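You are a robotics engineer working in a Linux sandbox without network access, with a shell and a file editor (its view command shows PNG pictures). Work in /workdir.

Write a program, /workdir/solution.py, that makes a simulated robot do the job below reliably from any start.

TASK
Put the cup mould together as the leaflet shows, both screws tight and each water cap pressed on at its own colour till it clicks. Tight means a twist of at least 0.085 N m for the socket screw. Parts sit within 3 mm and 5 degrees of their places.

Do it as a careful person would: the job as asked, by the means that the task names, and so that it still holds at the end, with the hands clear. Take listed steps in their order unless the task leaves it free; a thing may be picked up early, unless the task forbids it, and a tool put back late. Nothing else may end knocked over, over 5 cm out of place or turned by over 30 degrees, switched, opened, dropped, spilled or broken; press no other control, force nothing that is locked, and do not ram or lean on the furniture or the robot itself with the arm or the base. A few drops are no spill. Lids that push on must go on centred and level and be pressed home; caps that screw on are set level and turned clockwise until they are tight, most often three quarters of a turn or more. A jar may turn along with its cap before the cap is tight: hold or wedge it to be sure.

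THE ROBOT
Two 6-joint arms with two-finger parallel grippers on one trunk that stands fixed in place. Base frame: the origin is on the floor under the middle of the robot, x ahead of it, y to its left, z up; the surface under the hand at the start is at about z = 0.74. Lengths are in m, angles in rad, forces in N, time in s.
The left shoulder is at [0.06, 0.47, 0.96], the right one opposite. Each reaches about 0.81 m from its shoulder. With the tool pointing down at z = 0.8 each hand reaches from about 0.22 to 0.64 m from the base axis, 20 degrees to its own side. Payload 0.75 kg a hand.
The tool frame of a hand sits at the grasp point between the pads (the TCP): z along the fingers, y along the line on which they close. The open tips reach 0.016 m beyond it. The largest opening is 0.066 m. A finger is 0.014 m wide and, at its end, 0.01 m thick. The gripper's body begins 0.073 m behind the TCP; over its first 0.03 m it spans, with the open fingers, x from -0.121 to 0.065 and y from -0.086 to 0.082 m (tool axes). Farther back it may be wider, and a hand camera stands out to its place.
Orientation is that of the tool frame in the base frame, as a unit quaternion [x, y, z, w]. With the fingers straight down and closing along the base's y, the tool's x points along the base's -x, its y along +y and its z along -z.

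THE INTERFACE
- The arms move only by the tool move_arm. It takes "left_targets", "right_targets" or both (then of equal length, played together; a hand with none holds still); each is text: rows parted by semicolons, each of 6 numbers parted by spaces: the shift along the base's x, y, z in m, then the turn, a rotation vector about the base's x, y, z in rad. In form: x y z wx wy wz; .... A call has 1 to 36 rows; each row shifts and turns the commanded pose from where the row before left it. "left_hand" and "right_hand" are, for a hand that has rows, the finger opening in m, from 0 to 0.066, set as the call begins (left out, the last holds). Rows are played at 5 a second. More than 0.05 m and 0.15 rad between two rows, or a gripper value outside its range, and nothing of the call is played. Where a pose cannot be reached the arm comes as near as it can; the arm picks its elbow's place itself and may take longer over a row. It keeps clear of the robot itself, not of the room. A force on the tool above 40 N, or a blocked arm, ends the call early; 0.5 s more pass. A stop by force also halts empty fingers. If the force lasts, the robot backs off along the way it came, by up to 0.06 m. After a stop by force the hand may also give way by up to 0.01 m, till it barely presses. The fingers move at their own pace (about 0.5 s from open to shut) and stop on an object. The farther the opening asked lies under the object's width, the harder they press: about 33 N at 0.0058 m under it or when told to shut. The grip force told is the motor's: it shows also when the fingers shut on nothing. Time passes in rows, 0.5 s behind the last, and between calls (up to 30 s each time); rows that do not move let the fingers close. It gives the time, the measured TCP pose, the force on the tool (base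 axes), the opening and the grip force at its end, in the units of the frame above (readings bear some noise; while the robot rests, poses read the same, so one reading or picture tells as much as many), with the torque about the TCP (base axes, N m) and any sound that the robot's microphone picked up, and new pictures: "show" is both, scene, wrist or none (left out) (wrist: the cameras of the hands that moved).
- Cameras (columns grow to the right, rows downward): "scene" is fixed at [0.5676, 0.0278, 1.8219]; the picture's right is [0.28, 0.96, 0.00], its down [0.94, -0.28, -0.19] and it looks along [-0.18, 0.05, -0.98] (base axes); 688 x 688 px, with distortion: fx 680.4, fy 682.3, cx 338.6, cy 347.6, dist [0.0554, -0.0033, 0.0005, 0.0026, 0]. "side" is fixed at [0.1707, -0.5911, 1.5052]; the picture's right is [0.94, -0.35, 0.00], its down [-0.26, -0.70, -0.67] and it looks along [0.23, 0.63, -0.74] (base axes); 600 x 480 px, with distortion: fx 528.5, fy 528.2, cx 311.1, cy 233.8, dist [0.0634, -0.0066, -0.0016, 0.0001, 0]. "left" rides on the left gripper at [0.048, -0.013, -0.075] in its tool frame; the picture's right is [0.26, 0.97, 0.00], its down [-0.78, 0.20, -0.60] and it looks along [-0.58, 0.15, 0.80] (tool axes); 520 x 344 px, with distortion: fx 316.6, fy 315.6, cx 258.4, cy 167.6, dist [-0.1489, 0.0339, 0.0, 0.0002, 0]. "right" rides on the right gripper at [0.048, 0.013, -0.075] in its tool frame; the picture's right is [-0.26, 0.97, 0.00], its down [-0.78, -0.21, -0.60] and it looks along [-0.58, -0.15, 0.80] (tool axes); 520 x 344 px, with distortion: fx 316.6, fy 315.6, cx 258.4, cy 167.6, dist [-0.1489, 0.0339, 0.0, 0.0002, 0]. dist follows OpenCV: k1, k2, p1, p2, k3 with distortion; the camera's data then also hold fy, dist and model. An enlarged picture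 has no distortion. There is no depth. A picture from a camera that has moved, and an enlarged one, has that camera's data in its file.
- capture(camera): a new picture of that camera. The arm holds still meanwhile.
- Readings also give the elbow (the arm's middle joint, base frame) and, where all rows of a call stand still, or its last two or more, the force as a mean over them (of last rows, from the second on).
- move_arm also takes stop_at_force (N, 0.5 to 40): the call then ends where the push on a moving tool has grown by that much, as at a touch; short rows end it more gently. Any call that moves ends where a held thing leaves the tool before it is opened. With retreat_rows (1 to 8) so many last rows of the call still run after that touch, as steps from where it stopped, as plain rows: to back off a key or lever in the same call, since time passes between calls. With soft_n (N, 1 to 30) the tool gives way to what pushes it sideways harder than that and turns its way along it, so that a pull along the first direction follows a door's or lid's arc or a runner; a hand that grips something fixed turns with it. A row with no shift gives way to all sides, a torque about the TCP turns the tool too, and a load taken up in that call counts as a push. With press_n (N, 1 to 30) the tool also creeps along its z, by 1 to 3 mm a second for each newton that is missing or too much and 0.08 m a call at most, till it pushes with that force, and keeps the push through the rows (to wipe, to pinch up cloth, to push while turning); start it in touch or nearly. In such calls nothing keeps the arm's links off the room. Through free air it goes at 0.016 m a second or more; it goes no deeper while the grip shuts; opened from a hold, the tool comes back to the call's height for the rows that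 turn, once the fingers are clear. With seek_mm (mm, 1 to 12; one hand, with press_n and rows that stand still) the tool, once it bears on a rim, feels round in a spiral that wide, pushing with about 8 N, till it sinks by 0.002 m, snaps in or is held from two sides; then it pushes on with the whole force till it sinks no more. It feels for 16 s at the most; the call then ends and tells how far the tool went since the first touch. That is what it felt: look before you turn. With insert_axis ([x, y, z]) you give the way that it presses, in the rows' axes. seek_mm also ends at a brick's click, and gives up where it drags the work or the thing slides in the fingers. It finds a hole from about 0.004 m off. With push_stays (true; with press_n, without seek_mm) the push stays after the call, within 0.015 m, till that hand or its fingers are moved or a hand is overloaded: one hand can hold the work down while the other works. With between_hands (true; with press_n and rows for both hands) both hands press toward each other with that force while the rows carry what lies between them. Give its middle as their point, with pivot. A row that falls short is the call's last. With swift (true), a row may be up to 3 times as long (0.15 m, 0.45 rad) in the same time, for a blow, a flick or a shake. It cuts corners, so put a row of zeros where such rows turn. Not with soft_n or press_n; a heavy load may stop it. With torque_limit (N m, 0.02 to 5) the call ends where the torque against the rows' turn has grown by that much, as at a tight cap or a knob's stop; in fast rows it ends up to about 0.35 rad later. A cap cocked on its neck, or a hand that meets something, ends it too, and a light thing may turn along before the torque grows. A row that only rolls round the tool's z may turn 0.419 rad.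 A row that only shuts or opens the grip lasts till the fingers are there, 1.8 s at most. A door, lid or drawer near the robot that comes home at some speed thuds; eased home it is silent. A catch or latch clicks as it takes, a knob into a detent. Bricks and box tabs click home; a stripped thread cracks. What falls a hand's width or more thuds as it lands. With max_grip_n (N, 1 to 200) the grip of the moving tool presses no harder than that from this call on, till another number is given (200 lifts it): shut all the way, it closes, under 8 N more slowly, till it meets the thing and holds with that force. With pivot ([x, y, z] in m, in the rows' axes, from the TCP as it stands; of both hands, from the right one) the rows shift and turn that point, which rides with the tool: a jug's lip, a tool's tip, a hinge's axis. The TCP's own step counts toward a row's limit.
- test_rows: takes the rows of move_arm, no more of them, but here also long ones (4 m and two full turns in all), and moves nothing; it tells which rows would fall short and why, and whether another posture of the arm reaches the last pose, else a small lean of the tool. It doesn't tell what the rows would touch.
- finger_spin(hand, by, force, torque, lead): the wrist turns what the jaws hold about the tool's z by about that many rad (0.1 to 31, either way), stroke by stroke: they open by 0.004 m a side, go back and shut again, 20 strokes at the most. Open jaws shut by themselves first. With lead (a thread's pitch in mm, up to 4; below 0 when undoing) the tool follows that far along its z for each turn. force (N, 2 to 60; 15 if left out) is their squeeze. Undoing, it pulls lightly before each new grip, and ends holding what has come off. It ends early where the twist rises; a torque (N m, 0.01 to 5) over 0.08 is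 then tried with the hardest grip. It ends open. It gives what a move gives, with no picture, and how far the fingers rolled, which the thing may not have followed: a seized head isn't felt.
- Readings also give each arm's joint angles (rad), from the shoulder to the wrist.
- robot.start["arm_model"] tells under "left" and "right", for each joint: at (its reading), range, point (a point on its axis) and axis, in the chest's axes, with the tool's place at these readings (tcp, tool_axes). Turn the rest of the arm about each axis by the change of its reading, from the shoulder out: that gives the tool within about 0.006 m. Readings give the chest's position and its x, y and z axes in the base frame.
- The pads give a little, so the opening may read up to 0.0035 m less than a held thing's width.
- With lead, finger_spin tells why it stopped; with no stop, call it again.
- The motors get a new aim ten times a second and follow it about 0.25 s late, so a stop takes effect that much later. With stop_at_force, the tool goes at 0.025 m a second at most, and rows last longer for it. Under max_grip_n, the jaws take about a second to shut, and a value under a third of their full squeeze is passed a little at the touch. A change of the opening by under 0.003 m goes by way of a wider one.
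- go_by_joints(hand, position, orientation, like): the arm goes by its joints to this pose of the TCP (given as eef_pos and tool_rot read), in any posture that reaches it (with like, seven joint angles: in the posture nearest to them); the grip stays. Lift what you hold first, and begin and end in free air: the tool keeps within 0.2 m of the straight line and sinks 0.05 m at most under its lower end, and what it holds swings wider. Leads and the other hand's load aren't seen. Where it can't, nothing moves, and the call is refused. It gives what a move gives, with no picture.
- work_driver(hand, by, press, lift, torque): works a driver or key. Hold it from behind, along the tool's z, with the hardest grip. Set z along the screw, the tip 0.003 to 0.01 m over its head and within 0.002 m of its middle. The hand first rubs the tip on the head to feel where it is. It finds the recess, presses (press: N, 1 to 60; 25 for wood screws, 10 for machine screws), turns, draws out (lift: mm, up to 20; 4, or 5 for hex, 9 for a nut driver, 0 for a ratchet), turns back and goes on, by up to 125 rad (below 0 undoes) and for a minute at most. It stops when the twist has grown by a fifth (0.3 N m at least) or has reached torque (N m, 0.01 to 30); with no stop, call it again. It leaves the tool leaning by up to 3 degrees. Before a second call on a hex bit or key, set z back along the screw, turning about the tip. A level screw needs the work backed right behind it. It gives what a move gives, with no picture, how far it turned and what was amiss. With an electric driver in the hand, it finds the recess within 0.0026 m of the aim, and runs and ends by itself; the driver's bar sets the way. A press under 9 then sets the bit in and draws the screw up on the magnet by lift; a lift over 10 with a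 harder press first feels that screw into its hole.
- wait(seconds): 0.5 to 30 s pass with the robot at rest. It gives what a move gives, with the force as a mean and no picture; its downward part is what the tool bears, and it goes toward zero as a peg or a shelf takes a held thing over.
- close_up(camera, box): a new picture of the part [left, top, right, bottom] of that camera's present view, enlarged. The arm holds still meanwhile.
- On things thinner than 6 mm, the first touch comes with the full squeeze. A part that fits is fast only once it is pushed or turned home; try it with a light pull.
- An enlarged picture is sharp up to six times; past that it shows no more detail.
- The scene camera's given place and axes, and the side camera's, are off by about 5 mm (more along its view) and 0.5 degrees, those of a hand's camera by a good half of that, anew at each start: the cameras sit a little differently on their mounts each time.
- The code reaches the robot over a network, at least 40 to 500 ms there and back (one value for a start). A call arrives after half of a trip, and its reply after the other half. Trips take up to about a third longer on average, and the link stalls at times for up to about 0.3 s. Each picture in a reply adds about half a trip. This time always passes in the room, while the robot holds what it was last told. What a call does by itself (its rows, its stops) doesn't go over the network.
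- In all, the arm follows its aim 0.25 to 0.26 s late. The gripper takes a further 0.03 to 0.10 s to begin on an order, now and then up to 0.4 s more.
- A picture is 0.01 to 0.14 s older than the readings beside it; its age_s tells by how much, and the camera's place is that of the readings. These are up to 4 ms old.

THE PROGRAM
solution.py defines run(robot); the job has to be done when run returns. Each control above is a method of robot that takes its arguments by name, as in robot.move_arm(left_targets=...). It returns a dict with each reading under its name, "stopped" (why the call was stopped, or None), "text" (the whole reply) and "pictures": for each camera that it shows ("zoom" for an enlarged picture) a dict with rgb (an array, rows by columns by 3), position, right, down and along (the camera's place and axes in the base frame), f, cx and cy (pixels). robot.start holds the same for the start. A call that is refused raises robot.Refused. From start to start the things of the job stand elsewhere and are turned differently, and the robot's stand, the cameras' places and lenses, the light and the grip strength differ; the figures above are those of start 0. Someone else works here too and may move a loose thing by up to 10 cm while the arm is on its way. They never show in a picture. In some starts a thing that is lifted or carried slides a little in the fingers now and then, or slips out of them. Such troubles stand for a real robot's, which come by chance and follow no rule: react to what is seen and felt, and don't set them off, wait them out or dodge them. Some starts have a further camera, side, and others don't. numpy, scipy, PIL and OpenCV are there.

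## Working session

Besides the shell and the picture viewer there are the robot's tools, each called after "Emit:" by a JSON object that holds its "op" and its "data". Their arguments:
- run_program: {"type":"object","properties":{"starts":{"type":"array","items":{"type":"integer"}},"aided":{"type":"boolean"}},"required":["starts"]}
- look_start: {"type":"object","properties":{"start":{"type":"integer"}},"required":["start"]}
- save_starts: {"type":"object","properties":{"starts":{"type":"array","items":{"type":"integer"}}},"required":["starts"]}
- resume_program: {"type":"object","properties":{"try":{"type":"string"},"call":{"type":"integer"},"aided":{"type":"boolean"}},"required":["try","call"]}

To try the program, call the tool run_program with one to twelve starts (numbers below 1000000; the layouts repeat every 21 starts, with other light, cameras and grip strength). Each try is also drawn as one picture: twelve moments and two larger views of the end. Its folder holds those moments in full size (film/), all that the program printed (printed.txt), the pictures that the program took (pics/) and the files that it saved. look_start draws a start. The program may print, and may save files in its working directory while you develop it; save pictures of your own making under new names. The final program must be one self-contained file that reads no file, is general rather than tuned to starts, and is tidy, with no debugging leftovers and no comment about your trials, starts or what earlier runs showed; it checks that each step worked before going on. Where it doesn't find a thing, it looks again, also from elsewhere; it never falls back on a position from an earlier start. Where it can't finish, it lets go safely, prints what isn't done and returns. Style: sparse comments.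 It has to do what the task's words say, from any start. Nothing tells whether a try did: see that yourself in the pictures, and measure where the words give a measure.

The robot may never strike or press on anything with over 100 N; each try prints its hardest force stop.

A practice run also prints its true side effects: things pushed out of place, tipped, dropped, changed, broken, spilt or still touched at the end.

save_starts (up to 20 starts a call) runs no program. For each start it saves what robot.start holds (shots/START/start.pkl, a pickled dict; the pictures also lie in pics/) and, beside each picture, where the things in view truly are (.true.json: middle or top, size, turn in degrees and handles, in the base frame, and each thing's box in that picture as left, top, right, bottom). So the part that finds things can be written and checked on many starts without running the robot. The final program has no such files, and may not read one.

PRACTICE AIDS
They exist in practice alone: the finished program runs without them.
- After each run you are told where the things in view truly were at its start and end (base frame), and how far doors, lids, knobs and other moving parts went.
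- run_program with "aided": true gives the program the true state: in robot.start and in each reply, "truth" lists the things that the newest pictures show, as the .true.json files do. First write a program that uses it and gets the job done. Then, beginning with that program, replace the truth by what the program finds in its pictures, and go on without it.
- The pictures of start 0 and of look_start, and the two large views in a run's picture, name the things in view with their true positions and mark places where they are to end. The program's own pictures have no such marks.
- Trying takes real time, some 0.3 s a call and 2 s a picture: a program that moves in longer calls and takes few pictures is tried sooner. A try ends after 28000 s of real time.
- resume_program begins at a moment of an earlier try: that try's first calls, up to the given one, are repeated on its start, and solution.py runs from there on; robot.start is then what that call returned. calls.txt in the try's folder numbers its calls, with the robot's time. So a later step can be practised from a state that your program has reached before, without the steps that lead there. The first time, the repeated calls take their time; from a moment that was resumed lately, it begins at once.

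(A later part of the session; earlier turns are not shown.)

```bash
cd /workdir && dev/L 018_start5 | sed -n '/runner left/,$p' | cut -c1-230 | head -40; echo ......; dev/L 018_start0 | sed -n '/screw left\|screw right/,$p' | cut -c1-230 | head -64
```

```text
[392 p111 884s 1006r] runner left 22.0 [array([0.164, 4.509, 0.056, 0.055, 0.025, 0. ]), array([1.236, 0. , 0.056, 0.055, 0.025, 0. ])] [0.7201 0.5209 0.74 ] [0.6 0.5 0.74] False
[394 p112 894s 1015r] locate 205 0.98 [ 0.5 0.7 -1.4 2.9 -0.1 -0.1] 3.8
[394 p112 894s 1015r] seen runner 0.79 [ 0.4 -0.5 0. ]
[396 p113 897s 1018r] locate 226 0.98 [ 1. -0. -0.4 2.6 -0.2 4.2] 3.7
[396 p113 897s 1018r] seen runner 0.8 [-0.5 -0. 0. ]
[403 p113 911s 1031r] at grasp 6 [-0.2 0.5 0.4 -1.8 -6.9 -2.5]
[404 p113 912s 1033r] gripped 0.0401 33.0 [ 0. -0.2 1.4 0.7 -5.4 -5. ]
[404 p113 912s 1033r] TROUBLE the fingers missed the runner
[408 p114 922s 1041r] looking for ['runner']
[408 p114 922s 1042r] missing []
[408 p114 922s 1046r] runner left 15.0 [array([0.768, 4.511, 0.056, 0.055, 0.025, 0. ]), array([1.101, 0. , 0.056, 0.055, 0.025, 0. ])] [0.7165 0.5199 0.74 ] [0.6 0.5 0.74] False
[410 p115 932s 1051r] locate 203 0.97 [ 1.3 -0.9 -0.8 1.8 -0.5 1.3] 3.7
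[410 p115 932s 1052r] seen runner 0.79 [-0.6 0.6 0. ]
[412 p116 935s 1054r] locate 220 0.98 [-0.2 0.3 -1.1 2. 0.7 2.8] 3.7
[412 p116 935s 1054r] seen runner 0.78 [ 0.6 -0.1 0. ]
[423 p116 954s 1069r] at grasp 10 [ 1. 0. 2.8 2.6 -34.3 1.4]
[424 p116 956s 1071r] gripped 0.0397 32.7 [ 2.3 -0.1 4. 7.4 -36.5 1. ]
[424 p116 956s 1071r] TROUBLE the fingers missed the runner
[428 p117 965s 1077r] looking for ['runner']
[428 p117 965s 1079r] missing []
[428 p117 965s 1083r] runner left 15.0 [array([0.759, 4.517, 0.056, 0.055, 0.025, 0. ]), array([1.101, 0. , 0.056, 0.055, 0.025, 0. ])] [0.7167 0.5186 0.74 ] [0.6 0.5 0.74] False
[430 p118 975s 1089r] locate 200 0.98 [-0.7 -0.1 -1.6 1.7 1.2 3.3] 3.7
[430 p118 975s 1089r] seen runner 0.78 [1.2 0.1 0. ]
[432 p119 978s 1091r] locate 221 0.98 [ 0.8 -0.1 -1. 1.9 -0.1 3.4] 3.7
[432 p119 978s 1091r] seen runner 0.78 [-0.1 0.3 0. ]
[441 p119 995s 1103r] at grasp 8 [ 0.4 -0.5 -0.6 -10.2 -4.2 -3.9]
[442 p119 996s 1104r] gripped 0.0402 33.4 [ -0.2 -0.7 -0.7 -10.6 -1.6 -7.8]
[442 p119 996s 1104r] TROUBLE the fingers missed the runner
[446 p120 1006s 1110r] looking for ['runner']
[446 p120 1006s 1112r] missing []
[446 p120 1006s 1115r] runner left 15.0 [array([0.63 , 4.513, 0.056, 0.055, 0.025, 0. ]), array([1.101, 0. , 0.056, 0.055, 0.025, 0. ])] [0.7147 0.5169 0.74 ] [0.6 0.5 0.74] False
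[448 p121 1016s 1121r] locate 203 0.98 [-1.5 -0.4 -0. 2.2 -0.5 2.4] 3.7
[448 p121 1016s 1121r] seen runner 0.79 [ 1.1 0.1 -0. ]
[450 p122 1019s 1123r] locate 224 0.99 [-0.4 -1. -0.4 2.4 -1. 1.3] 3.6
[450 p122 1019s 1123r] seen runner 0.8 [0.5 0.7 0. ]
[455 p122 1028s 1131r] at grasp 4 [-0.2 0.7 -0.5 9.1 -2.9 8.6]
[456 p122 1030s 1132r] gripped 0.0399 32.9 [ 0. 1.1 0.1 9.4 -4.4 14.9]
[456 p122 1030s 1132r] TROUBLE the fingers missed the runner
[460 p123 1040s 1139r] looking for ['runner']
[460 p123 1040s 1141r] missing []
......
[308 p89 669s 735r] screw left 36.0 [array([6.621, 0.001, 0.024, 0.055, 0.036, 0. ]), array([0.88 , 0.132, 0.024, 0.055, 0.025, 0. ])] [0.5862 0.0554 0.74 ] [0.54 0.24 0.74] False
[310 p90 677s 740r] locate 361 0.87 [ 1.3 0.8 1.6 -0. 1.6 -0.4] 3.8
[310 p90 677s 740r] seen screw 0.57 [-2.1 -1. -0. ]
[312 p91 680s 744r] locate 330 0.61 [ 0.3 -0.2 0.5 1.6 3.9 -2.8] 3.7
[312 p91 680s 744r] seen screw 0.55 [ 0.2 0.5 -0. ]
[323 p91 700s 754r] at grasp 10 [ 1.2 0.7 1.2 -14.2 -2.1 -24.2]
[324 p91 701s 755r] TEXT stopped in row 2 (left hand): the force on the tool passed its limit at 40 N (the readings are from after the stop); the commanded pose is now the measured one
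[324 p91 701s 755r] TROUBLE the left arm was stopped: stopped in row 2 (left hand): the force on the tool passed its limit at 40 N (the readings are from after the stop); the commanded pose is now the measured one
[328 p92 711s 762r] locate 832 0.87 [ 0.2 -0.1 -0.2 -1.4 -2.8 1.3] 3.7
[328 p92 711s 762r] still there screw 0.57 1.0 [-0.3 -0.5]
[328 p92 711s 762r] looking for ['screw']
[328 p92 711s 762r] missing ['screw']
[330 p93 716s 766r] locate 956 0.87 [ 0.5 1.8 -0.7 3.6 -2.9 0.3] 3.7
[330 p93 716s 766r] still there bush 0.67 1.0 [-0.8 -1.8]
[330 p93 716s 766r] still there screw 0.63 1.0 [-0.6 -2. ]
[330 p93 716s 766r] looking for ['screw']
[330 p93 716s 767r] missing ['screw']
[332 p94 724s 772r] locate 831 0.83 [-0.9 -0.9 0.2 -0.9 -0.5 0.5] 3.7
[332 p94 724s 772r] still there collar 0.0 0.0 [0. 0.]
[332 p94 724s 772r] still there screw 0.57 1.0 [0.5 0. ]
[332 p94 724s 772r] looking for ['screw']
[332 p94 724s 772r] missing []
[332 p94 724s 773r] cavity left 15.0 [array([1.195, 4.596, 0.066, 0.055, 0.025, 0. ]), array([ 0.375, -1.57 , 0.066, 0.055, 0.05 , 0. ])] [0.4968 0.4152 0.74 ] [0.4678 0.0361 0.782 ] True
[334 p95 730s 777r] locate 1120 0.84 [-0.7 -1.3 0.2 -1. 2.2 0.8] 3.8
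[334 p95 730s 778r] seen cavity 0.84 [ 0.6 1.3 -0. ]
[336 p96 733s 781r] locate 963 0.84 [-0.5 -0.1 -0.1 -0.3 2.8 -3.4] 3.7
[336 p96 733s 781r] seen cavity 0.82 [ 0.4 0. -0. ]
[338 p96 738s 783r] at grasp 1 [-0.4 -0.1 -0.7 -0.8 -8.1 -0.8]
[339 p96 740s 784r] gripped 0.0515 33.1 [-0.8 0. -1.1 -0.4 -8. -0.3]
[340 p96 744s 787r] lifted 0.0515 [1.2, 0.8, -9.3]
[341 p97 744s 789r] in hand 0.96 [ 0.52 -0.07 -0.37] [-0.15 -0.09 0.04]
[343 p98 750s 795r] in hand 0.98 [ 0.46 -0.1 -0.37] [-0.23 -0.08 0.02]
[343 p98 750s 795r] locate 191 0.84 [-1.1 -0. 0.3 -1.3 2.2 -0.2] 2.8
[343 p98 750s 795r] top 0.9 [ 0.07 -0.16]
[345 p99 752s 797r] in hand 0.97 [ 0.47 -0.11 -0.37] [-0.27 -0.09 0.02]
[345 p99 752s 797r] locate 162 0.88 [ 0.6 -0. -0.4 -2.3 -0.2 1. ] 2.0
[345 p99 752s 797r] top 0.73 [-0.06 0.2 ]
[345 p99 752s 797r] hover [-2.42 1.07 43.03 -0.22 0.04 0.1 ]
[349 p99 758s 803r] ready [ 0.61 -1.38 42.51 -0.06 -0.02 -0.21]
[350 p99 760s 804r] touch [-0.27 -0.24 38.79 0.05 -0.07 -0. ] [-3.1, 2.7, -3.0]
[351 p99 764s 809r] rubbed [-1.73 -1.56 30.51 -0.16 0.66 -0.38] [-3.5, 1.9, -3.8]
[352 p100 764s 810r] in hand 0.98 [ 0.46 -0.12 -0.37] [-0.29 -0.08 0.03]
[352 p100 764s 810r] locate 144 0.85 [-0.3 0.1 -0.4 -0.8 -0.6 0.2] 2.8
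[352 p100 764s 810r] top 0.89 [-0.66 0.58]
[352 p100 764s 810r] now at [-1.81 -1.84 30.23 -0.17 0.67 -0.37]
[353 p100 767s 813r] down [ 0.02 -1.18 18.27 -0.36 0.03 -0. ] [-1.1, 1.0, -2.6]
[354 p100 768s 815r] down [-0.12 -0.25 6.39 -0. -0.05 0. ] [2.0, -1.9, -1.9]
[355 p100 770s 816r] down [ 0.1 0.39 1.63 0.17 -0.09 -0.14] [0.5, -0.6, -1.9]
[356 p100 771s 817r] down [ 0.1 0.39 1.63 0.17 -0.09 -0.14] [-3.9, 3.6, -4.0]
[357 p100 773s 819r] pressed 6 [-0.59 0.29 -0.22 0.12 0.07 0.02] [-0.9, 0.2, 0.5]
[358 p101 773s 820r] in hand 0.94 [ 0.51 -0.12 -0.37] [-0.3 -0.21 -0. ]
[358 p101 773s 820r] locate 292 0.87 [-0.3 0.1 0.2 -0.2 1.3 2.3] 2.5
[358 p101 773s 820r] top 0.88 [-0.65 0.75]
[358 p101 773s 820r] sits [-0.64 -0.06 -0.02 0.06 -0.08 0.08]
[362 p102 778s 827r] locate 362 0.87 [ 0.1 -0.2 0.9 -1.6 -3.7 -1.9] 2.1
[362 p102 778s 827r] placed cavity 0.97 [-0.1 0.6 0.1 -1. -2.3 2.6]
[363 p102 782s 832r] insert left 8.0 [array([ 0.001, -1.046, 0.032, 0.055, 0.025, 0. ]), array([ 8.842, -0.785, 0.032, 0.055, 0.05 , 0. ])] [0.2934 0.018 0.74 ] [0.4678 0.0661 0.782 ] True
[365 p103 790s 838r] locate 379 0.82 [ 0. -0.1 0.4 -0.4 2. -0.4] 3.7
[365 p103 790s 838r] seen insert 0.64 [ 0.1 0.2 -0. ]
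[367 p104 793s 841r] locate 335 0.85 [ 0. 0.1 0.3 -0.7 0.9 -1.3] 3.6
[367 p104 793s 841r] seen insert 0.64 [-0.1 -0. -0. ]
[369 p104 797s 844r] at grasp 1 [-0.4 -0.2 0.3 -8.4 -7.4 1.8]
[370 p104 798s 845r] gripped 0.0166 33.5 [-1. 0.9 -0.3 -4.8 -5.6 1.8]
[371 p104 803s 850r] lifted 0.0166 [1.4, -0.5, -5.6]
```

View /workdir/runs/018_start5/film.png

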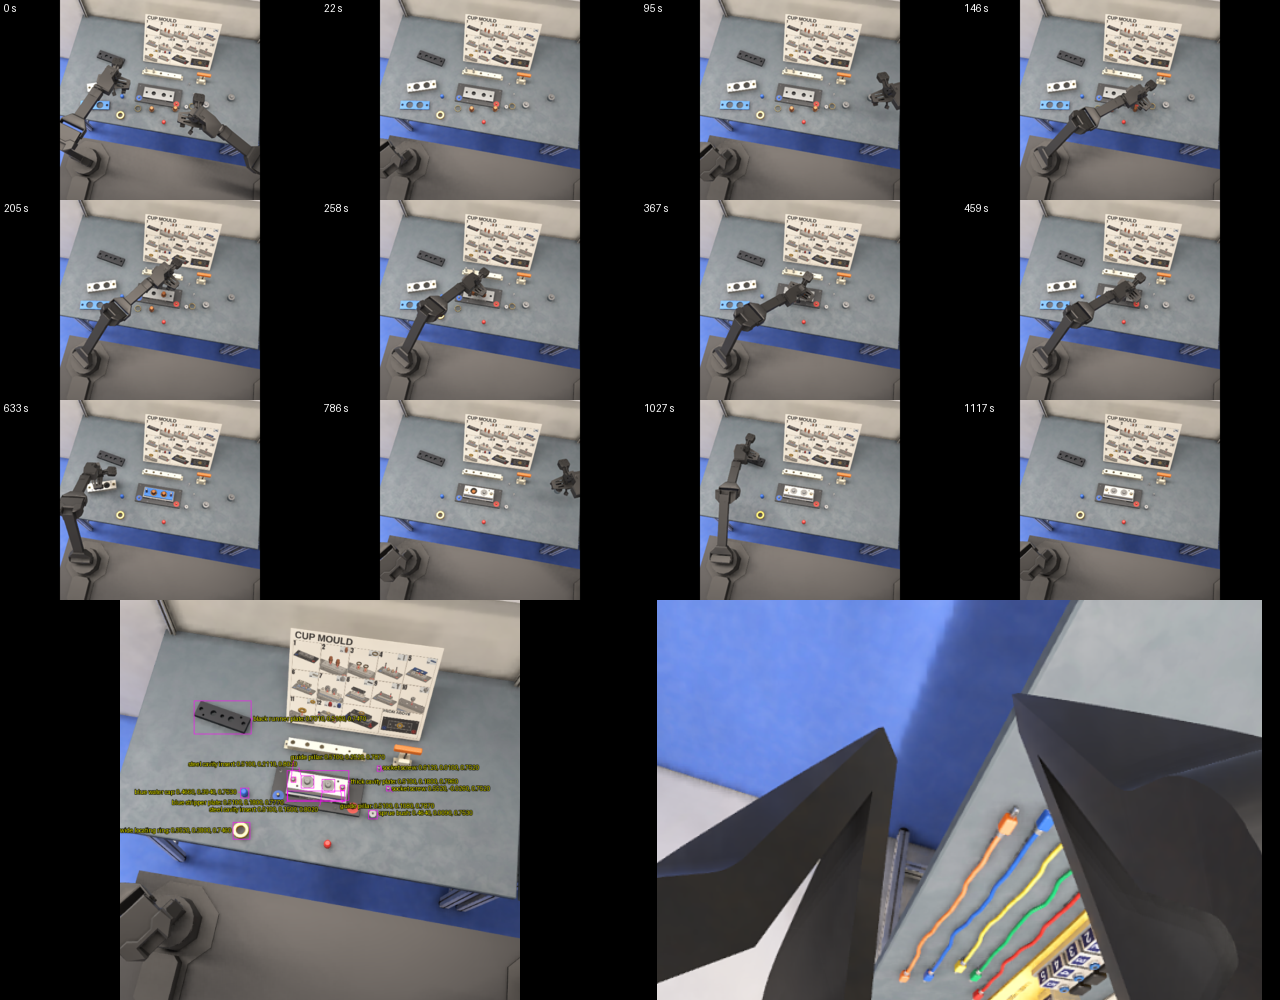

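```bash
cd /workdir; dev/L 018_start13 | sed -n '/screw left\|screw right/,$p' | grep -v "locate\|top " | cut -c1-200 | head -120
```

```text
[522 p149 1104s 1240r] screw right 50.0 [array([1.181, 0.39 , 0.024, 0.055, 0.025, 0. ]), array([1.863, 0.521, 0.024, 0.055, 0.025, 0. ])] [ 0.627 -0.0272 0.74 ] [0.5201 0.0782 0.81 ] True
[526 p150 1125s 1256r] seen screw 0.64 [ 0.5 -0.6 -0. ]
[528 p151 1128s 1259r] seen screw 0.65 [ 1.6 -0. -0. ]
[539 p151 1149s 1274r] at grasp 10 [ -0.4 -0.6 -0.2 10.7 -17.4 1.1]
[540 p151 1150s 1275r] gripped 0.0087 23.7 [ 0. -0.5 1. 15. -18. -6.4]
[541 p151 1155s 1279r] lifted 0.0087 [2.5, 1.1, -5.2]
[542 p152 1155s 1281r] wide 0.6 0.72 [ 0.4 0.2 1.3 21.2 -51. -0.4]
[542 p152 1155s 1281r] in hand 0.72 [1.82 0.03 1.3 ] [ 0.04 -3.16 -0. ]
[544 p153 1159s 1286r] wide 0.6 0.61 [ 0.1 0. 0.1 -5.3 9.3 0. ]
[544 p153 1159s 1286r] in hand 0.6 [ 1.7 -0.01 1.36] [ 0.04 -2.63 -0. ]
[546 p154 1162s 1290r] in hand 0.62 [1.61 0.05 1.32] [ 0.08 -2.23 -0. ]
[546 p154 1162s 1290r] hover [ 0.88 -3.6 18.37 -0.16 0.4 -0.21]
[550 p154 1169s 1296r] ready [ 0.61 -0.29 19.03 0.04 0.35 0.87]
[551 p154 1171s 1300r] touch [ 0.15 -0.14 13.55 0.13 -0. 0.14] [-2.8, -4.0, 3.7]
[552 p154 1175s 1311r] rubbed [ 1.21 -0.4 12.94 0.38 -0.32 0.22] [-0.7, -1.2, 7.1]
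[553 p155 1175s 1312r] in hand 0.59 [0.47 0.02 1.51] [ 0.07 -0.56 -0. ]
[553 p155 1175s 1313r] now at [ 0.55 -0.47 13.28 0.5 1.35 0.21]
[554 p155 1180s 1327r] rubbed [ 2.32 -1.79 13.33 0.75 1.11 0.22] [-0.9, -3.9, 6.9]
[555 p156 1180s 1330r] wide 0.52 0.61 [ 0.5 0.3 -0.1 -38.9 67.5 0.9]
[555 p156 1180s 1330r] in hand 0.61 [-0.77 0.04 1.47] [ 0.08 3.9 -0.01]
[555 p156 1180s 1330r] now at [ 0.64 -0.6 12.98 0.8 5.63 0.32]
[557 p157 1184s 1340r] in hand 0.6 [-0.81 0.01 1.46] [ 0.06 4.47 -0.01]
[557 p157 1184s 1341r] hover [-0.65 -1.95 13.86 -0.32 0.95 -0.01]
[561 p157 1191s 1348r] ready [-0.26 -0.25 19.07 -0.28 -0.39 -1.17]
[562 p157 1193s 1350r] touch [-0.13 0.68 14. -0.19 -0.14 -0.02] [-0.2, 0.9, 1.7]
[563 p157 1197s 1361r] rubbed [ 0.07 1.19 15.03 -0.27 -0.29 0.25] [-0.4, -1.1, 8.0]
[564 p158 1197s 1363r] in hand 0.62 [-0.7 -0.11 1.74] [ 0.01 4.84 -0. ]
[564 p158 1197s 1364r] now at [-0.29 1.38 13.51 -0.35 0.28 0.36]
[566 p159 1200s 1371r] in hand 0.63 [-0.54 -0.16 1.69] [-0.01 5.14 -0. ]
[566 p159 1200s 1372r] hover [-0.62 0.27 13.56 -0.26 0.65 -0.13]
[569 p159 1205s 1382r] ready [ 0.07 0.08 16.87 0.08 0.01 -0.33]
[570 p159 1207s 1385r] touch [-0.06 -0.52 13.83 -0.26 -0.02 0.19] [-3.3, -3.4, 3.5]
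[571 p159 1211s 1397r] rubbed [ 0.23 -0.54 12.71 -0.43 0.07 0.26] [-1.3, -1.3, 6.3]
[572 p160 1211s 1399r] in hand 0.63 [-0.77 -0.23 2.09] [-0.04 5.37 -0. ]
[572 p160 1211s 1400r] now at [ 0.14 -0.64 13.62 -0.42 0.25 0.22]
[573 p160 1216s 1413r] rubbed [ 0.37 -0.57 14.73 -0.58 -0.03 0.66] [-0.8, 0.6, 7.2]
[574 p161 1216s 1414r] in hand 0.7 [-0.39 -0.24 2.33] [-0.05 5.43 -0. ]
[574 p161 1216s 1415r] now at [ 0.4 -0.67 13.55 -0.63 0.18 0.65]
[575 p161 1221s 1427r] rubbed [ 0.04 -0.65 11.98 -0.58 0.33 0.61] [-0.8, -1.4, 8.1]
[576 p162 1221s 1428r] in hand 0.68 [-0.07 -0.28 2.7 ] [-0.07 5.67 0. ]
[576 p162 1221s 1428r] now at [ 0.67 -0.64 13.45 -0.61 0.47 0.65]
[578 p163 1223s 1434r] in hand 0.71 [-0.11 -0.3 2.75] [-0.07 6.2 0. ]
[578 p163 1223s 1434r] hover [-1.42 -1.64 13.66 -0.59 0.94 0.4 ]
[582 p163 1230s 1440r] ready [-0.86 1.94 16.9 0.23 0.24 0.26]
[583 p163 1232s 1443r] touch [-0.28 1.35 13.63 0.17 0.02 0.11] [-2.1, -3.4, 3.7]
[584 p163 1236s 1453r] rubbed [-0.83 1.6 12.88 0.2 0.35 0.13] [-4.9, -7.4, 7.3]
[585 p164 1236s 1455r] wide 0.62 0.66 [ 0.1 0. 0.4 31.1 -55.3 -0.3]
[585 p164 1236s 1455r] in hand 0.62 [ 0.23 -0.29 2.84] [-0.08 6.7 0. ]
[585 p164 1236s 1455r] now at [-0.03 1.17 13.07 0.31 0.88 0.04]
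[586 p164 1241s 1466r] rubbed [-0.58 0.14 12.44 0.34 1.27 0.02] [-3.5, -4.2, 8.5]
[587 p165 1241s 1468r] in hand 0.59 [ 1.4 -0.28 2.95] [-0.06 6.36 0. ]
[587 p165 1241s 1468r] now at [ 0.09 1.07 12.53 0.35 0.96 0.12]
[588 p165 1246s 1480r] rubbed [-0.83 1.03 11.76 0.42 1.38 0.03] [-3.5, -4.3, 9.3]
[589 p166 1246s 1482r] wide 0.53 0.69 [ 1.3 0.7 1.1 -30.1 54.1 0.5]
[589 p166 1246s 1482r] in hand 0.69 [ 1.57 -0.24 3.94] [-0.02 9.9 0. ]
[589 p166 1246s 1482r] now at [-0.72 0.94 12.51 0.45 4.95 0.04]
[591 p167 1250s 1492r] wide 0.6 0.66 [ 0.1 -0. 0.2 37.2 -65.4 0.3]
[591 p167 1250s 1492r] in hand 0.66 [ 3.24 -0.31 4.23] [-0.02 5.59 -0. ]
[591 p167 1250s 1492r] hover [ 0.52 -1.33 14.27 -0.22 -3.63 0.01]
[595 p167 1259s 1501r] ready [-0.03 2.2 19.67 0.87 -0.29 0.57]
[596 p167 1261s 1503r] touch [ 0.17 -1.23 13.6 0.14 0.12 -0.14] [-4.0, -5.9, 2.5]
[597 p167 1265s 1519r] rubbed [ 0.51 -0.12 9.89 0.53 0.41 -0.25] [-1.6, -2.4, 3.3]
[598 p168 1265s 1522r] wide 0.56 0.6 [ -0.8 -0.6 -0.1 63.5 -114.1 -1.2]
[598 p168 1265s 1522r] in hand 0.56 [ 2.88 -0.37 4.29] [-0.02 5.15 -0. ]
[598 p168 1265s 1522r] now at [ 1.39 -0.75 10.13 0.48 0.19 0.12]
[599 p168 1270s 1544r] rubbed [-2.29 -0.71 3.67 0.44 1.29 -0.15] [-2.2, -2.0, 3.8]
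[600 p169 1270s 1547r] wide 0.23 0.36 [ 0.3 0.2 2.4 -3. 5.8 0. ]
[600 p169 1270s 1547r] in hand 0.36 [ 3.25 -0.29 6.69] [-0.01 5.52 -0. ]
[600 p169 1270s 1547r] now at [-2.46 -0.7 6.57 0.58 1.53 -0.31]
[601 p169 1274s 1558r] down [ 1.25 0.99 7.28 0.27 -0.21 0.12] [-2.7, -3.6, 6.1]
[602 p169 1275s 1564r] pressed 6 [ 1.65 0.03 5.72 0.19 -0.72 -0.03] [1.2, 1.1, 7.1]
[603 p170 1275s 1566r] wide 0.39 0.5 [ 0.2 0.1 1.9 -6.6 12. 0. ]
[603 p170 1275s 1566r] in hand 0.5 [ 3.42 -0.26 8.55] [ 0. 6.3 -0. ]
[603 p170 1275s 1567r] sits [ 0.97 -0.15 6.94 0.31 -0.01 -0.31]
[604 p170 1278s 1577r] down [ 1.82 0.6 6.47 0.31 -0.56 -0.03] [-0.8, -0.1, 5.5]
[605 p170 1282s 1593r] pressed 9 [ 1.75 -1.18 1.84 0.2 0.01 0.07] [-2.3, -3.5, 9.8]
[606 p171 1282s 1595r] wide 0.25 0.44 [ -0.4 -0.3 -3.5 -10.1 17.8 0.1]
[606 p171 1282s 1595r] in hand 0.44 [ 2.2 -0.28 5.03] [ 0.01 7.48 -0. ]
[606 p171 1282s 1595r] sits [ 1.94 -0.65 -1.4 0.19 1.34 0.51]
[606 p171 1282s 1595r] NOTE slow fit screw 10
[610 p172 1289s 1612r] placed screw 0.44 [ 0.4 -0.8 -0.7 6.3 5.7 0. ]
[611 p172 1293s 1616r] screw left 0.0 [array([ 0.001, -1.05 , 0.024, 0.055, 0.025, 0. ]), array([ 1.484, -0.526, 0.024, 0.055, 0.025, 0. ])] [0.1899 0.2279 0.74 ] [0.4864 0.1923 0.81 ] True
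[615 p172 1314s 1628r] TEXT left hand out of reach, approached as far as the arm can: row 5 (row 5: the arm would meet the robot's body; short by 0.009 m and 0.0 rad)
[616 p173 1314s 1629r] seen screw 0.06 [-3.5 -0.1 -0. ]
[616 p173 1314s 1629r] TROUBLE the screw is not where it was
[619 p173 1324s 1635r] TEXT left hand out of reach, approached as far as the arm can: row 21 (row 21: the arm would meet the robot's body; short by 0.004 m and 0.0 rad) | stopped in row 21 (left hand)
[619 p173 1324s 1635r] TROUBLE the left arm was stopped: stopped in row 21 (left hand): the arm was blocked (arm near the robot's body); the commanded pose is now the measured one
Traceback (most recent call last):
 File "solution.py", line 2079, in run
 job.work()
 ~~~~~~~~^^
 File "solution.py", line 2008, in work
 self.assemble()
 ~~~~~~~~~~~~~^^
 File "solution.py", line 1985, in assemble
 self.recover()
 ~~~~~~~~~~~~^^
 File "solution.py", line 1964, in recover
 self.world.things.remove(self.wanted)
 ~~~~~~~~~~~~~~~~~~~~~~~~^^^^^^^^^^^^^
ValueError: list.remove(x): x not in list
[620 p173 1326s 1636r] NOTE end
```

```bash
cd /workdir && ls -la runs/018_start*/data.pkl; cat src/find.py; cat dev/log.py; for f in runs/01[2-8]*/log.txt; do grep -B6 "TROUBLE.*left the tool\|TROUBLE.*slipped" $f | grep -E "(left|right) [0-9.]+ \[array|TROUBLE" | cut -c1-120 | sed "s|^|$(echo $f | cut -d/ -f2) |"; done
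```

```text
-rw-r--r-- 1 agent agent 5 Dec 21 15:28 runs/018_start0/data.pkl
-rw-r--r-- 1 agent agent 5 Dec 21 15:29 runs/018_start13/data.pkl
-rw-r--r-- 1 agent agent 5 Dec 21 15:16 runs/018_start2/data.pkl
-rw-r--r-- 1 agent agent 5 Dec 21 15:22 runs/018_start5/data.pkl


AREA = np.array([(0.16, -0.66), (0.84, 0.68)])
X, Y = np.eye(3)[:2]


def plan_view(view, height, step):
    """Where a grid of points at this height over the table lies in the picture, and the grid's x and y."""
    x, y = (np.arange(a, b, step) for a, b in AREA.T)
    return view.project(np.stack([*np.meshgrid(x, y), np.full((len(y), len(x)), TABLE + height)], -1)), x, y


def best_places(maps, x, y, points, channels, count):
    """Slides and turns a flat pattern over the maps; channels(yaw) tells which map each of its points reads."""
    step = x[1] - x[0]
    pad = int(np.abs(points[:, :2]).max() * 1.5 / step)
    maps = np.pad(maps, ((0, 0), (pad, pad), (pad, pad)))
    best, yaw = np.zeros((2, len(y), len(x)), np.float32)
    for a in np.radians(np.arange(-90, 90, 3)):
        score = np.zeros_like(best)
        for (i, j, _), k in zip(np.round(points @ rz(a).T / step).astype(int) + pad, channels(a)):
            score += maps[k, j:j + len(y), i:i + len(x)]
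        yaw[score > best] = a
        best = np.maximum(best, score)
    out = []
    for _ in range(count):
        j, i = np.unravel_index(best.argmax(), best.shape)
        out.append(pose(rz(yaw[j, i]), (x[i], y[j], TABLE)))
        cv2.circle(best, (int(i), int(j)), int(0.025 / step), 0, -1)
    return out


def flat_search(view, solid, count):
    """Likely poses, but for half a turn, of a flat-topped body on the table."""
    uv, x, y = plan_view(view, solid.hi[2], 0.002)
    E = np.vstack(solid.curves(UP, 0.006))
    E = E[E[:, 2] > solid.hi[2] - 1e-6]
    maps = ridge_maps(view.sample(uv), 2) * view.within(uv)
    return best_places(maps, x, y, E[:, :3], lambda a: direction_bins(E[:, 3:] @ rz(a + np.pi / 2).T), count)


def table_colour(view, hiding=()):
    points = grid((X, 0.2, 0.01), (Y, 0.6, 0.01)) + (0.47, 0, TABLE)
    uv = view.project(points)
    seen = view.within(uv) & ~hidden(points, view.T[:3, 3], hiding)
    return np.median(view.sample(uv[None], view.rgb)[0, seen] if seen.any() else view.rgb.reshape(-1, 3), 0) + 1.0


def tint(view, uv):
    """How much warmer (red over blue) and redder (red over green) than the table the picture is there."""
    r, g, b = np.moveaxis((view.sample(uv, view.rgb) + 1.0) / view.white, -1, 0)
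    return (r - b) / (r + b), (r - g) / (r + g)


def find_key(view):
    handle = SHAPES["key"][0]
    uv, x, y = plan_view(view, handle.hi[2] - 0.004, 0.002)
    warm, red = tint(view, uv)
    orange = (warm > 0.3) & (warm > 1.3 * red) & (red > 0.1) & view.within(uv)
    inside = grid((X, 0.037, 0.004), (Y, 0.005, 0.005))
    around = np.vstack([grid((X, 0.037, 0.004)) + s * 0.018 * Y for s in (1, -1)])
    maps = np.array([orange, -0.5 * orange], np.float32)
    return best_places(maps, x, y, np.vstack([inside, around]), lambda a: [0] * len(inside) + [1] * len(around), 1)[0]


def find_leaflet(view, base):
    """The sheet stands behind the mould, and is brighter than what lies around it."""
    sheet = SHAPES["leaflet"][0]
    E = np.vstack(sheet.curves(UP, 0.02))
    inward = np.cross(np.cross(*sheet.lines[:2, 1] - sheet.lines[:2, 0]), E[:, 3:])
    inward /= np.linalg.norm(inward, axis=1)[:, None]
    grey = np.log(view.rgb.mean(2, dtype=np.float32) + 10)
    shifts = grid((base[:3, 0], 0.16, 0.004), (base[:3, 1], 0.12, 0.004))
    best = (-np.inf, None)
    for a in np.radians(np.arange(-30, 31, 2)):
        T = base @ pose(rz(a), 0.27 * Y)
        inner, outer = (view.project((apply(T, E[:, :3] + k * inward) + shifts[:, None]).astype(np.float32))
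                        for k in (0.003, -0.015))
        score = (np.minimum(view.sample(inner, grey) - view.sample(outer, grey), 0.4) * view.within(outer)).sum(1)
        best = max(best, (score.max(), pose(p=shifts[score.argmax()]) @ T), key=lambda b: b[0])
    return best[1]


def clearest(views, point):
    """The view in which the point lies farthest from the border."""
    def room(view):
        uv = view.project(point)
        return min(*uv, *((view.w, view.h) - uv))
    return max(views, key=room)


def pixel_size(view, point):
    return np.linalg.norm(view.T[:3, 3] - point) / view.f[0]


def match(view, solids, T, others):
    """How well a body's edges show (0 to 1), how much of it is in sight, and its tint."""
    spacing = min(4.0, 0.003 / pixel_size(view, T[:3, 3]))
    E = outline(view, solids, T, others, spacing)
    if len(E) < 8:
        return 0.0, 0.0, (0.0, 0.0)
    sight = len(E) / len(outline(view, solids, T, (), spacing, -1e4))
    colour = [float(c.mean()) for c in tint(view, pixels_and_normals(view, E, T)[0][None])]
    return float(shift_scores(view, E, T, np.zeros((1, 3)), 2)[0]), sight, colour


def cell_search(view, solids, T, half):
    """The best place for the body within half of T on its plane, and its score."""
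    size = pixel_size(view, T[:3, 3])
    E = outline(view, solids, T, (), max(4.0, np.linalg.norm(solids[0].hi - solids[0].lo) / size / 12), -1e4)
    shifts = grid((X, half + size, 3 * size), (Y, half + size, 3 * size))
    scores = shift_scores(view, E, T, shifts, 4)
    return scores.max(), pose(p=shifts[scores.argmax()]) @ T


def slide(view, solids, T, others, reach=5):
    """The pose on its plane in which the body fits the picture best."""
    turn = 1e-6 if isinstance(solids[0], Turned) and T[2, 2] > 0.9 else 0.05
    spread = [0.004, 0.004, 1e-6, 1e-6, 1e-6, turn]
    return align(view, [(solids, T)], others, T[:3, 3], spread, (reach, 4, 3, 2, 2))[0] @ T


import pickle, time, traceback
np.set_printoptions(precision=4, suppress=True, linewidth=200)
LOG, SNAPS, NOTES, WORLD, DATA = [], [], [], [], []
def dump():
    def flat(x):
        return dict(rgb=x.rgb, T=x.T, f=x.f, c=x.c, dist=x.dist) if isinstance(x, View) else x
    pickle.dump((LOG, SNAPS), open('log.pkl', 'wb'))
    pickle.dump([[flat(x) for x in d] for d in DATA], open('data.pkl', 'wb'))
CALLS = [0, 0.0, time.time(), 0]
LOGFILE = []
def log(*a):
    head = f"[{CALLS[0]} p{CALLS[3]} {CALLS[1]:.0f}s {time.time() - CALLS[2]:.0f}r]"
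    print(head, *a, flush=True, file=LOGFILE[0] if LOGFILE else None)
    if str(a[0]).startswith(("TROUBLE", "NOTE")):
        NOTES.append(head + " " + " ".join(map(str, a))[:110])
def snapshot(arm):
    w = WORLD[0]
    SNAPS.append(dict(p=CALLS[3], side=arm.side, q=arm.q, errors=arm.errors.copy(), cov=arm.cov.copy(), mount=arm.mount, width=arm.width,
                      load=w.things.index(arm.load) if arm.load in w.things else None, grip=arm.grip, tool=arm.tool(),
                      things=[(t.kind, t.T.copy(), t.placed) for t in w.things], corrections=dict(w.corrections)))
class Counted:
    def __init__(s, robot):
        s.robot, s.start, s.Refused = robot, robot.start, robot.Refused
        s.seen = {}
    def __getattr__(s, name):
        def f(**k):
            CALLS[0] += 1
            r = getattr(s.robot, name)(**k)
            CALLS[1] = r.get("t", CALLS[1])
            CALLS[3] += bool(r.get("pictures"))
            if name not in ("capture", "close_up"):
                odd = [l for l in r["text"].split("\n") if not l.startswith(("t:", "left_", "right_", "chest", "stops so far")) and "joints allow" not in l]
                if odd: log("      TEXT", " | ".join(odd)[:300])
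            for x in r.get("truth") or []:
                if "screw" in x["name"] and x["foot_top_z"][0] > 0.8:
                    key = tuple(np.round(x["centre"][:2], 2)); val = (x["foot_top_z"], x.get("yaw"))
                    if s.seen.get(key) != val and x["foot_top_z"][0] < 0.815: s.seen[key] = val; log("      TRUTH", x)
            return r
        return f
015_start1 [178 p64 369s 466r] TROUBLE the left arm was stopped: stopped in row 15 (left hand): the held thing left the tool; the c
015_start6 [366 p112 673s 919r] TROUBLE the left arm was stopped: stopped in row 17 (left hand): the held thing left the tool; the 
018_start0 [498 p139 1047s 1212r] TROUBLE the left arm was stopped: stopped in row 4 (left hand): the held thing left the tool; the
018_start13 [470 p135 1005s 1104r] TROUBLE the left arm was stopped: stopped in row 13 (left hand): the held thing left the tool; th
018_start2 [326 p94 688s 809r] TROUBLE the stripper has slipped from the fingers
018_start5 [237 p72 548s 624r] TROUBLE the left arm was stopped: stopped in row 16 (left hand): the held thing left the tool; the c
018_start6 [172 p56 400s 497r] TROUBLE the left arm was stopped: stopped in row 15 (left hand): the held thing left the tool; the c
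```

```bash
cd /workdir && for r in 018_start6 018_start5 018_start13 018_start0 015_start1 015_start6; do echo == $r; dev/L $r | grep -v "locate\|top \|seen\|TEXT" | grep -B4 -A7 "TROUBLE.*left the tool" | cut -c1-190; done; grep -l "left the tool" runs/*/printed.txt | wc -l
```

```text
== 018_start6
[158 p54 368s 467r] placed ring 0.86 [ 0.5 -0.4 -0.2 0.7 1.8 -0. ]
[159 p54 372s 473r] pillar left 15.0 [array([ 0.034, -0.524, 0.026, 0.055, 0.032, 0. ]), array([ 0.08 , -1.048, 0.026, 0.055, 0.064, 0. ])] [0.6049 0.1809 0.744 ] [0.4677 0.0093 0.752 ] True
[170 p56 395s 492r] at grasp 6 [ 0.2 0.2 0.5 4.8 -4.1 -0.1]
[171 p56 396s 493r] gripped 0.0109 20.6 [ 0.7 0.2 0.6 4.6 -6.3 -0.5]
[172 p56 400s 497r] TROUBLE the left arm was stopped: stopped in row 15 (left hand): the held thing left the tool; the commanded pose is now the measured one
[176 p57 407s 504r] still there runner 0.81 0.72 [-0.5 -0.5]
[176 p57 407s 504r] still there pillar 0.5 0.72 [ 0.3 -1. ]
[176 p57 407s 504r] still there blue cap 0.64 1.0 [ 0.2 -0.7]
[176 p57 407s 504r] still there red cap 0.64 0.98 [ 0.2 -0.9]
[176 p57 407s 504r] still there screw 0.53 1.0 [ 0.1 -1.3]
[176 p57 407s 504r] looking for ['pillar']
[176 p57 407s 505r] missing ['pillar']
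== 018_start5
[228 p70 522s 606r] placed pillar 0.79 [-0.1 -0.4 -0.3 1.4 -0.4 -0. ]
[229 p70 527s 610r] stripper left 0.0 [array([1.607, 1.721, 0.066, 0.055, 0.038, 0. ]), array([ 4.287, -1.576, 0.066, 0.055, 0.06 , 0. ])] [0.4028 0.5451 0.74 ] [0.5246 0.1839 0.772 ] True
[235 p72 542s 620r] at grasp 1 [ 1.5 0.1 -0.2 -2.8 2.8 -3.4]
[236 p72 544s 622r] gripped 0.0513 32.4 [ 1.6 -0.2 -0.2 -3.8 2.5 -1.7]
[237 p72 548s 624r] TROUBLE the left arm was stopped: stopped in row 16 (left hand): the held thing left the tool; the commanded pose is now the measured one
[241 p73 557s 631r] still there collar 0.77 0.88 [-1.7 0.2]
[241 p73 557s 631r] still there blue cap 0.0 0.0 [0. 0.]
[241 p73 557s 631r] looking for ['stripper']
[241 p73 557s 632r] missing []
[241 p73 557s 633r] stripper left 0.0 [array([1.599, 1.704, 0.066, 0.055, 0.038, 0. ]), array([ 4.285, -1.576, 0.066, 0.055, 0.06 , 0. ])] [0.4022 0.5452 0.74 ] [0.5246 0.1839 0.772 ] True
[247 p75 573s 644r] at grasp 1 [-0.6 0.6 -0.3 -1.2 0.3 -1.5]
[248 p75 575s 645r] gripped 0.0516 33.2 [ -1.4 0.4 -0.3 -2.1 4.2 -10.5]
== 018_start13
[460 p133 979s 1087r] placed insert 0.81 [-0.6 0.5 2.1 0.6 -7.4 -0. ]
[461 p133 983s 1090r] runner left 15.0 [array([ 0.883, -0.325, 0.066, 0.055, 0.025, 0. ]), array([ 0.945, -1.573, 0.066, 0.055, 0.025, 0. ])] [0.6708 0.4725 0.74 ] [0.5032 0.1352 0.81 ] True
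[468 p135 1000s 1100r] at grasp 2 [-0.1 -0.5 0.1 1.4 -4.9 -3.4]
[469 p135 1001s 1101r] gripped 0.0517 24.1 [-0.6 -0.5 0.1 0.9 -0.9 -3.1]
[470 p135 1005s 1104r] TROUBLE the left arm was stopped: stopped in row 13 (left hand): the held thing left the tool; the commanded pose is now the measured one
[474 p136 1013s 1108r] looking for ['runner']
[474 p136 1013s 1110r] missing []
[474 p136 1013s 1111r] runner left 15.0 [array([ 0.817, -0.318, 0.066, 0.055, 0.025, 0. ]), array([ 0.943, -1.573, 0.066, 0.055, 0.025, 0. ])] [0.6673 0.4697 0.74 ] [0.5032 0.1352 0.81 ] Tru
[480 p138 1028s 1121r] at grasp 1 [-0.3 -0.3 -0.1 -3.8 -3.4 -0.4]
[481 p138 1030s 1122r] gripped 0.0516 23.8 [ 0.1 0.1 -0.6 -1.8 -4.4 -1. ]
[482 p138 1035s 1125r] lifted 0.0516 [-7.0, -0.4, -4.6]
[483 p139 1035s 1126r] in hand 0.98 [-0.15 0.04 0.3 ] [-0.03 0.14 0.04]
== 018_start0
[495 p138 1041s 1201r] in hand 0.7 [9.64 0.37 0.01] [ 0.17 -17.06 0.03]
[495 p138 1041s 1201r] now at [ 1.03 2.34 12.37 0.23 -7.13 0.42]
[497 p139 1044s 1208r] in hand 0.75 [9.63 0.36 0.03] [ 0.17 -17.24 0.03]
[497 p139 1044s 1208r] hover [-12.17 1.95 32.14 0.21 -1.8 0.29]
[498 p139 1047s 1212r] TROUBLE the left arm was stopped: stopped in row 4 (left hand): the held thing left the tool; the commanded pose is now the measured one
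[502 p140 1055s 1219r] still there collar 0.81 1.0 [-0. -1.3]
[502 p140 1055s 1219r] still there bush 0.58 1.0 [ 0.6 -0.4]
[502 p140 1055s 1219r] still there red cap 0.73 1.0 [ 0.5 -1. ]
[502 p140 1055s 1219r] still there screw 0.13 0.62 [-2.6 -1.6]
[502 p140 1055s 1219r] looking for ['screw']
[502 p140 1055s 1220r] missing ['screw']
[504 p141 1060s 1225r] still there collar 0.82 1.0 [-1.2 -1.3]
== 015_start1
[165 p62 335s 440r] placed ring 0.84 [-0.5 -0.3 -0.5 1.9 -4.3 0. ]
[166 p62 338s 444r] pillar left 22.0 [array([ 0.751, -0.653, 0.026, 0.055, 0.032, 0. ]), array([ 0.007, -0.784, 0.026, 0.055, 0.064, 0. ])] [0.5845 0.073 0.744 ] [0.4479 0.0449 0.752 ] True
[176 p64 364s 462r] at grasp 4 [-0.4 -0.5 -0.7 -7.6 -6.7 -0.1]
[177 p64 365s 463r] gripped 0.0106 33.4 [-0. 0.1 -0.7 -4.4 -9. -1. ]
[178 p64 369s 466r] TROUBLE the left arm was stopped: stopped in row 15 (left hand): the held thing left the tool; the commanded pose is now the measured one
[182 p65 374s 472r] still there runner 0.76 0.77 [-0.2 -0.4]
[182 p65 374s 472r] still there pillar 0.52 0.73 [ 0.9 -1.3]
[182 p65 374s 472r] still there collar 0.78 0.97 [ 0. -0.4]
[182 p65 374s 472r] looking for ['pillar']
[182 p65 374s 472r] missing []
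[182 p65 374s 477r] pillar left 29.0 [array([ 0.002, -0.653, 0.026, 0.055, 0.078, 0. ]), array([ 0.163, -1.046, 0.026, 0.055, 0.064, 0. ])] [0.5862 0.0724 0.744 ] [0.4479 0.0449 0.752 ] True
[189 p67 389s 488r] at grasp 2 [ -0.2 -0.2 0.4 -10.8 -11. 6.5]
== 015_start6
[355 p110 651s 902r] placed insert 0.75 [ -0.6 0.3 3.6 -9.5 -15.5 -0. ]
[356 p110 654s 903r] runner left 0.0 [array([1.468, 4.589, 0.066, 0.055, 0.025, 0. ]), array([ 0.92 , -1.571, 0.066, 0.055, 0.025, 0. ])] [0.6034 0.3682 0.74 ] [0.4678 0.0813 0.81 ] True
[364 p112 668s 914r] at grasp 3 [ 0.8 0.4 0.2 3.1 -6.1 2.7]
[365 p112 669s 915r] gripped 0.0519 21.4 [ 0.8 0.4 0.2 3.1 -6.1 2.7]
[366 p112 673s 919r] TROUBLE the left arm was stopped: stopped in row 17 (left hand): the held thing left the tool; the commanded pose is now the measured one
[370 p113 680s 926r] still there blue cap 0.65 1.0 [ 0.4 -1.7]
[370 p113 680s 926r] still there red cap 0.67 0.2 [ 0.7 -1.9]
[370 p113 680s 926r] still there screw 0.0 0.0 [ 2.5 -0.3]
[370 p113 680s 926r] looking for ['runner']
[370 p113 680s 928r] missing []
[370 p113 680s 929r] runner left 0.0 [array([1.448, 4.605, 0.066, 0.055, 0.025, 0. ]), array([ 0.927, -1.571, 0.066, 0.055, 0.025, 0. ])] [0.6154 0.3636 0.74 ] [0.4678 0.0813 0.81 ] True
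[378 p115 696s 941r] at grasp 3 [-0.5 0. -0.4 3. 2. 3.9]
8
```

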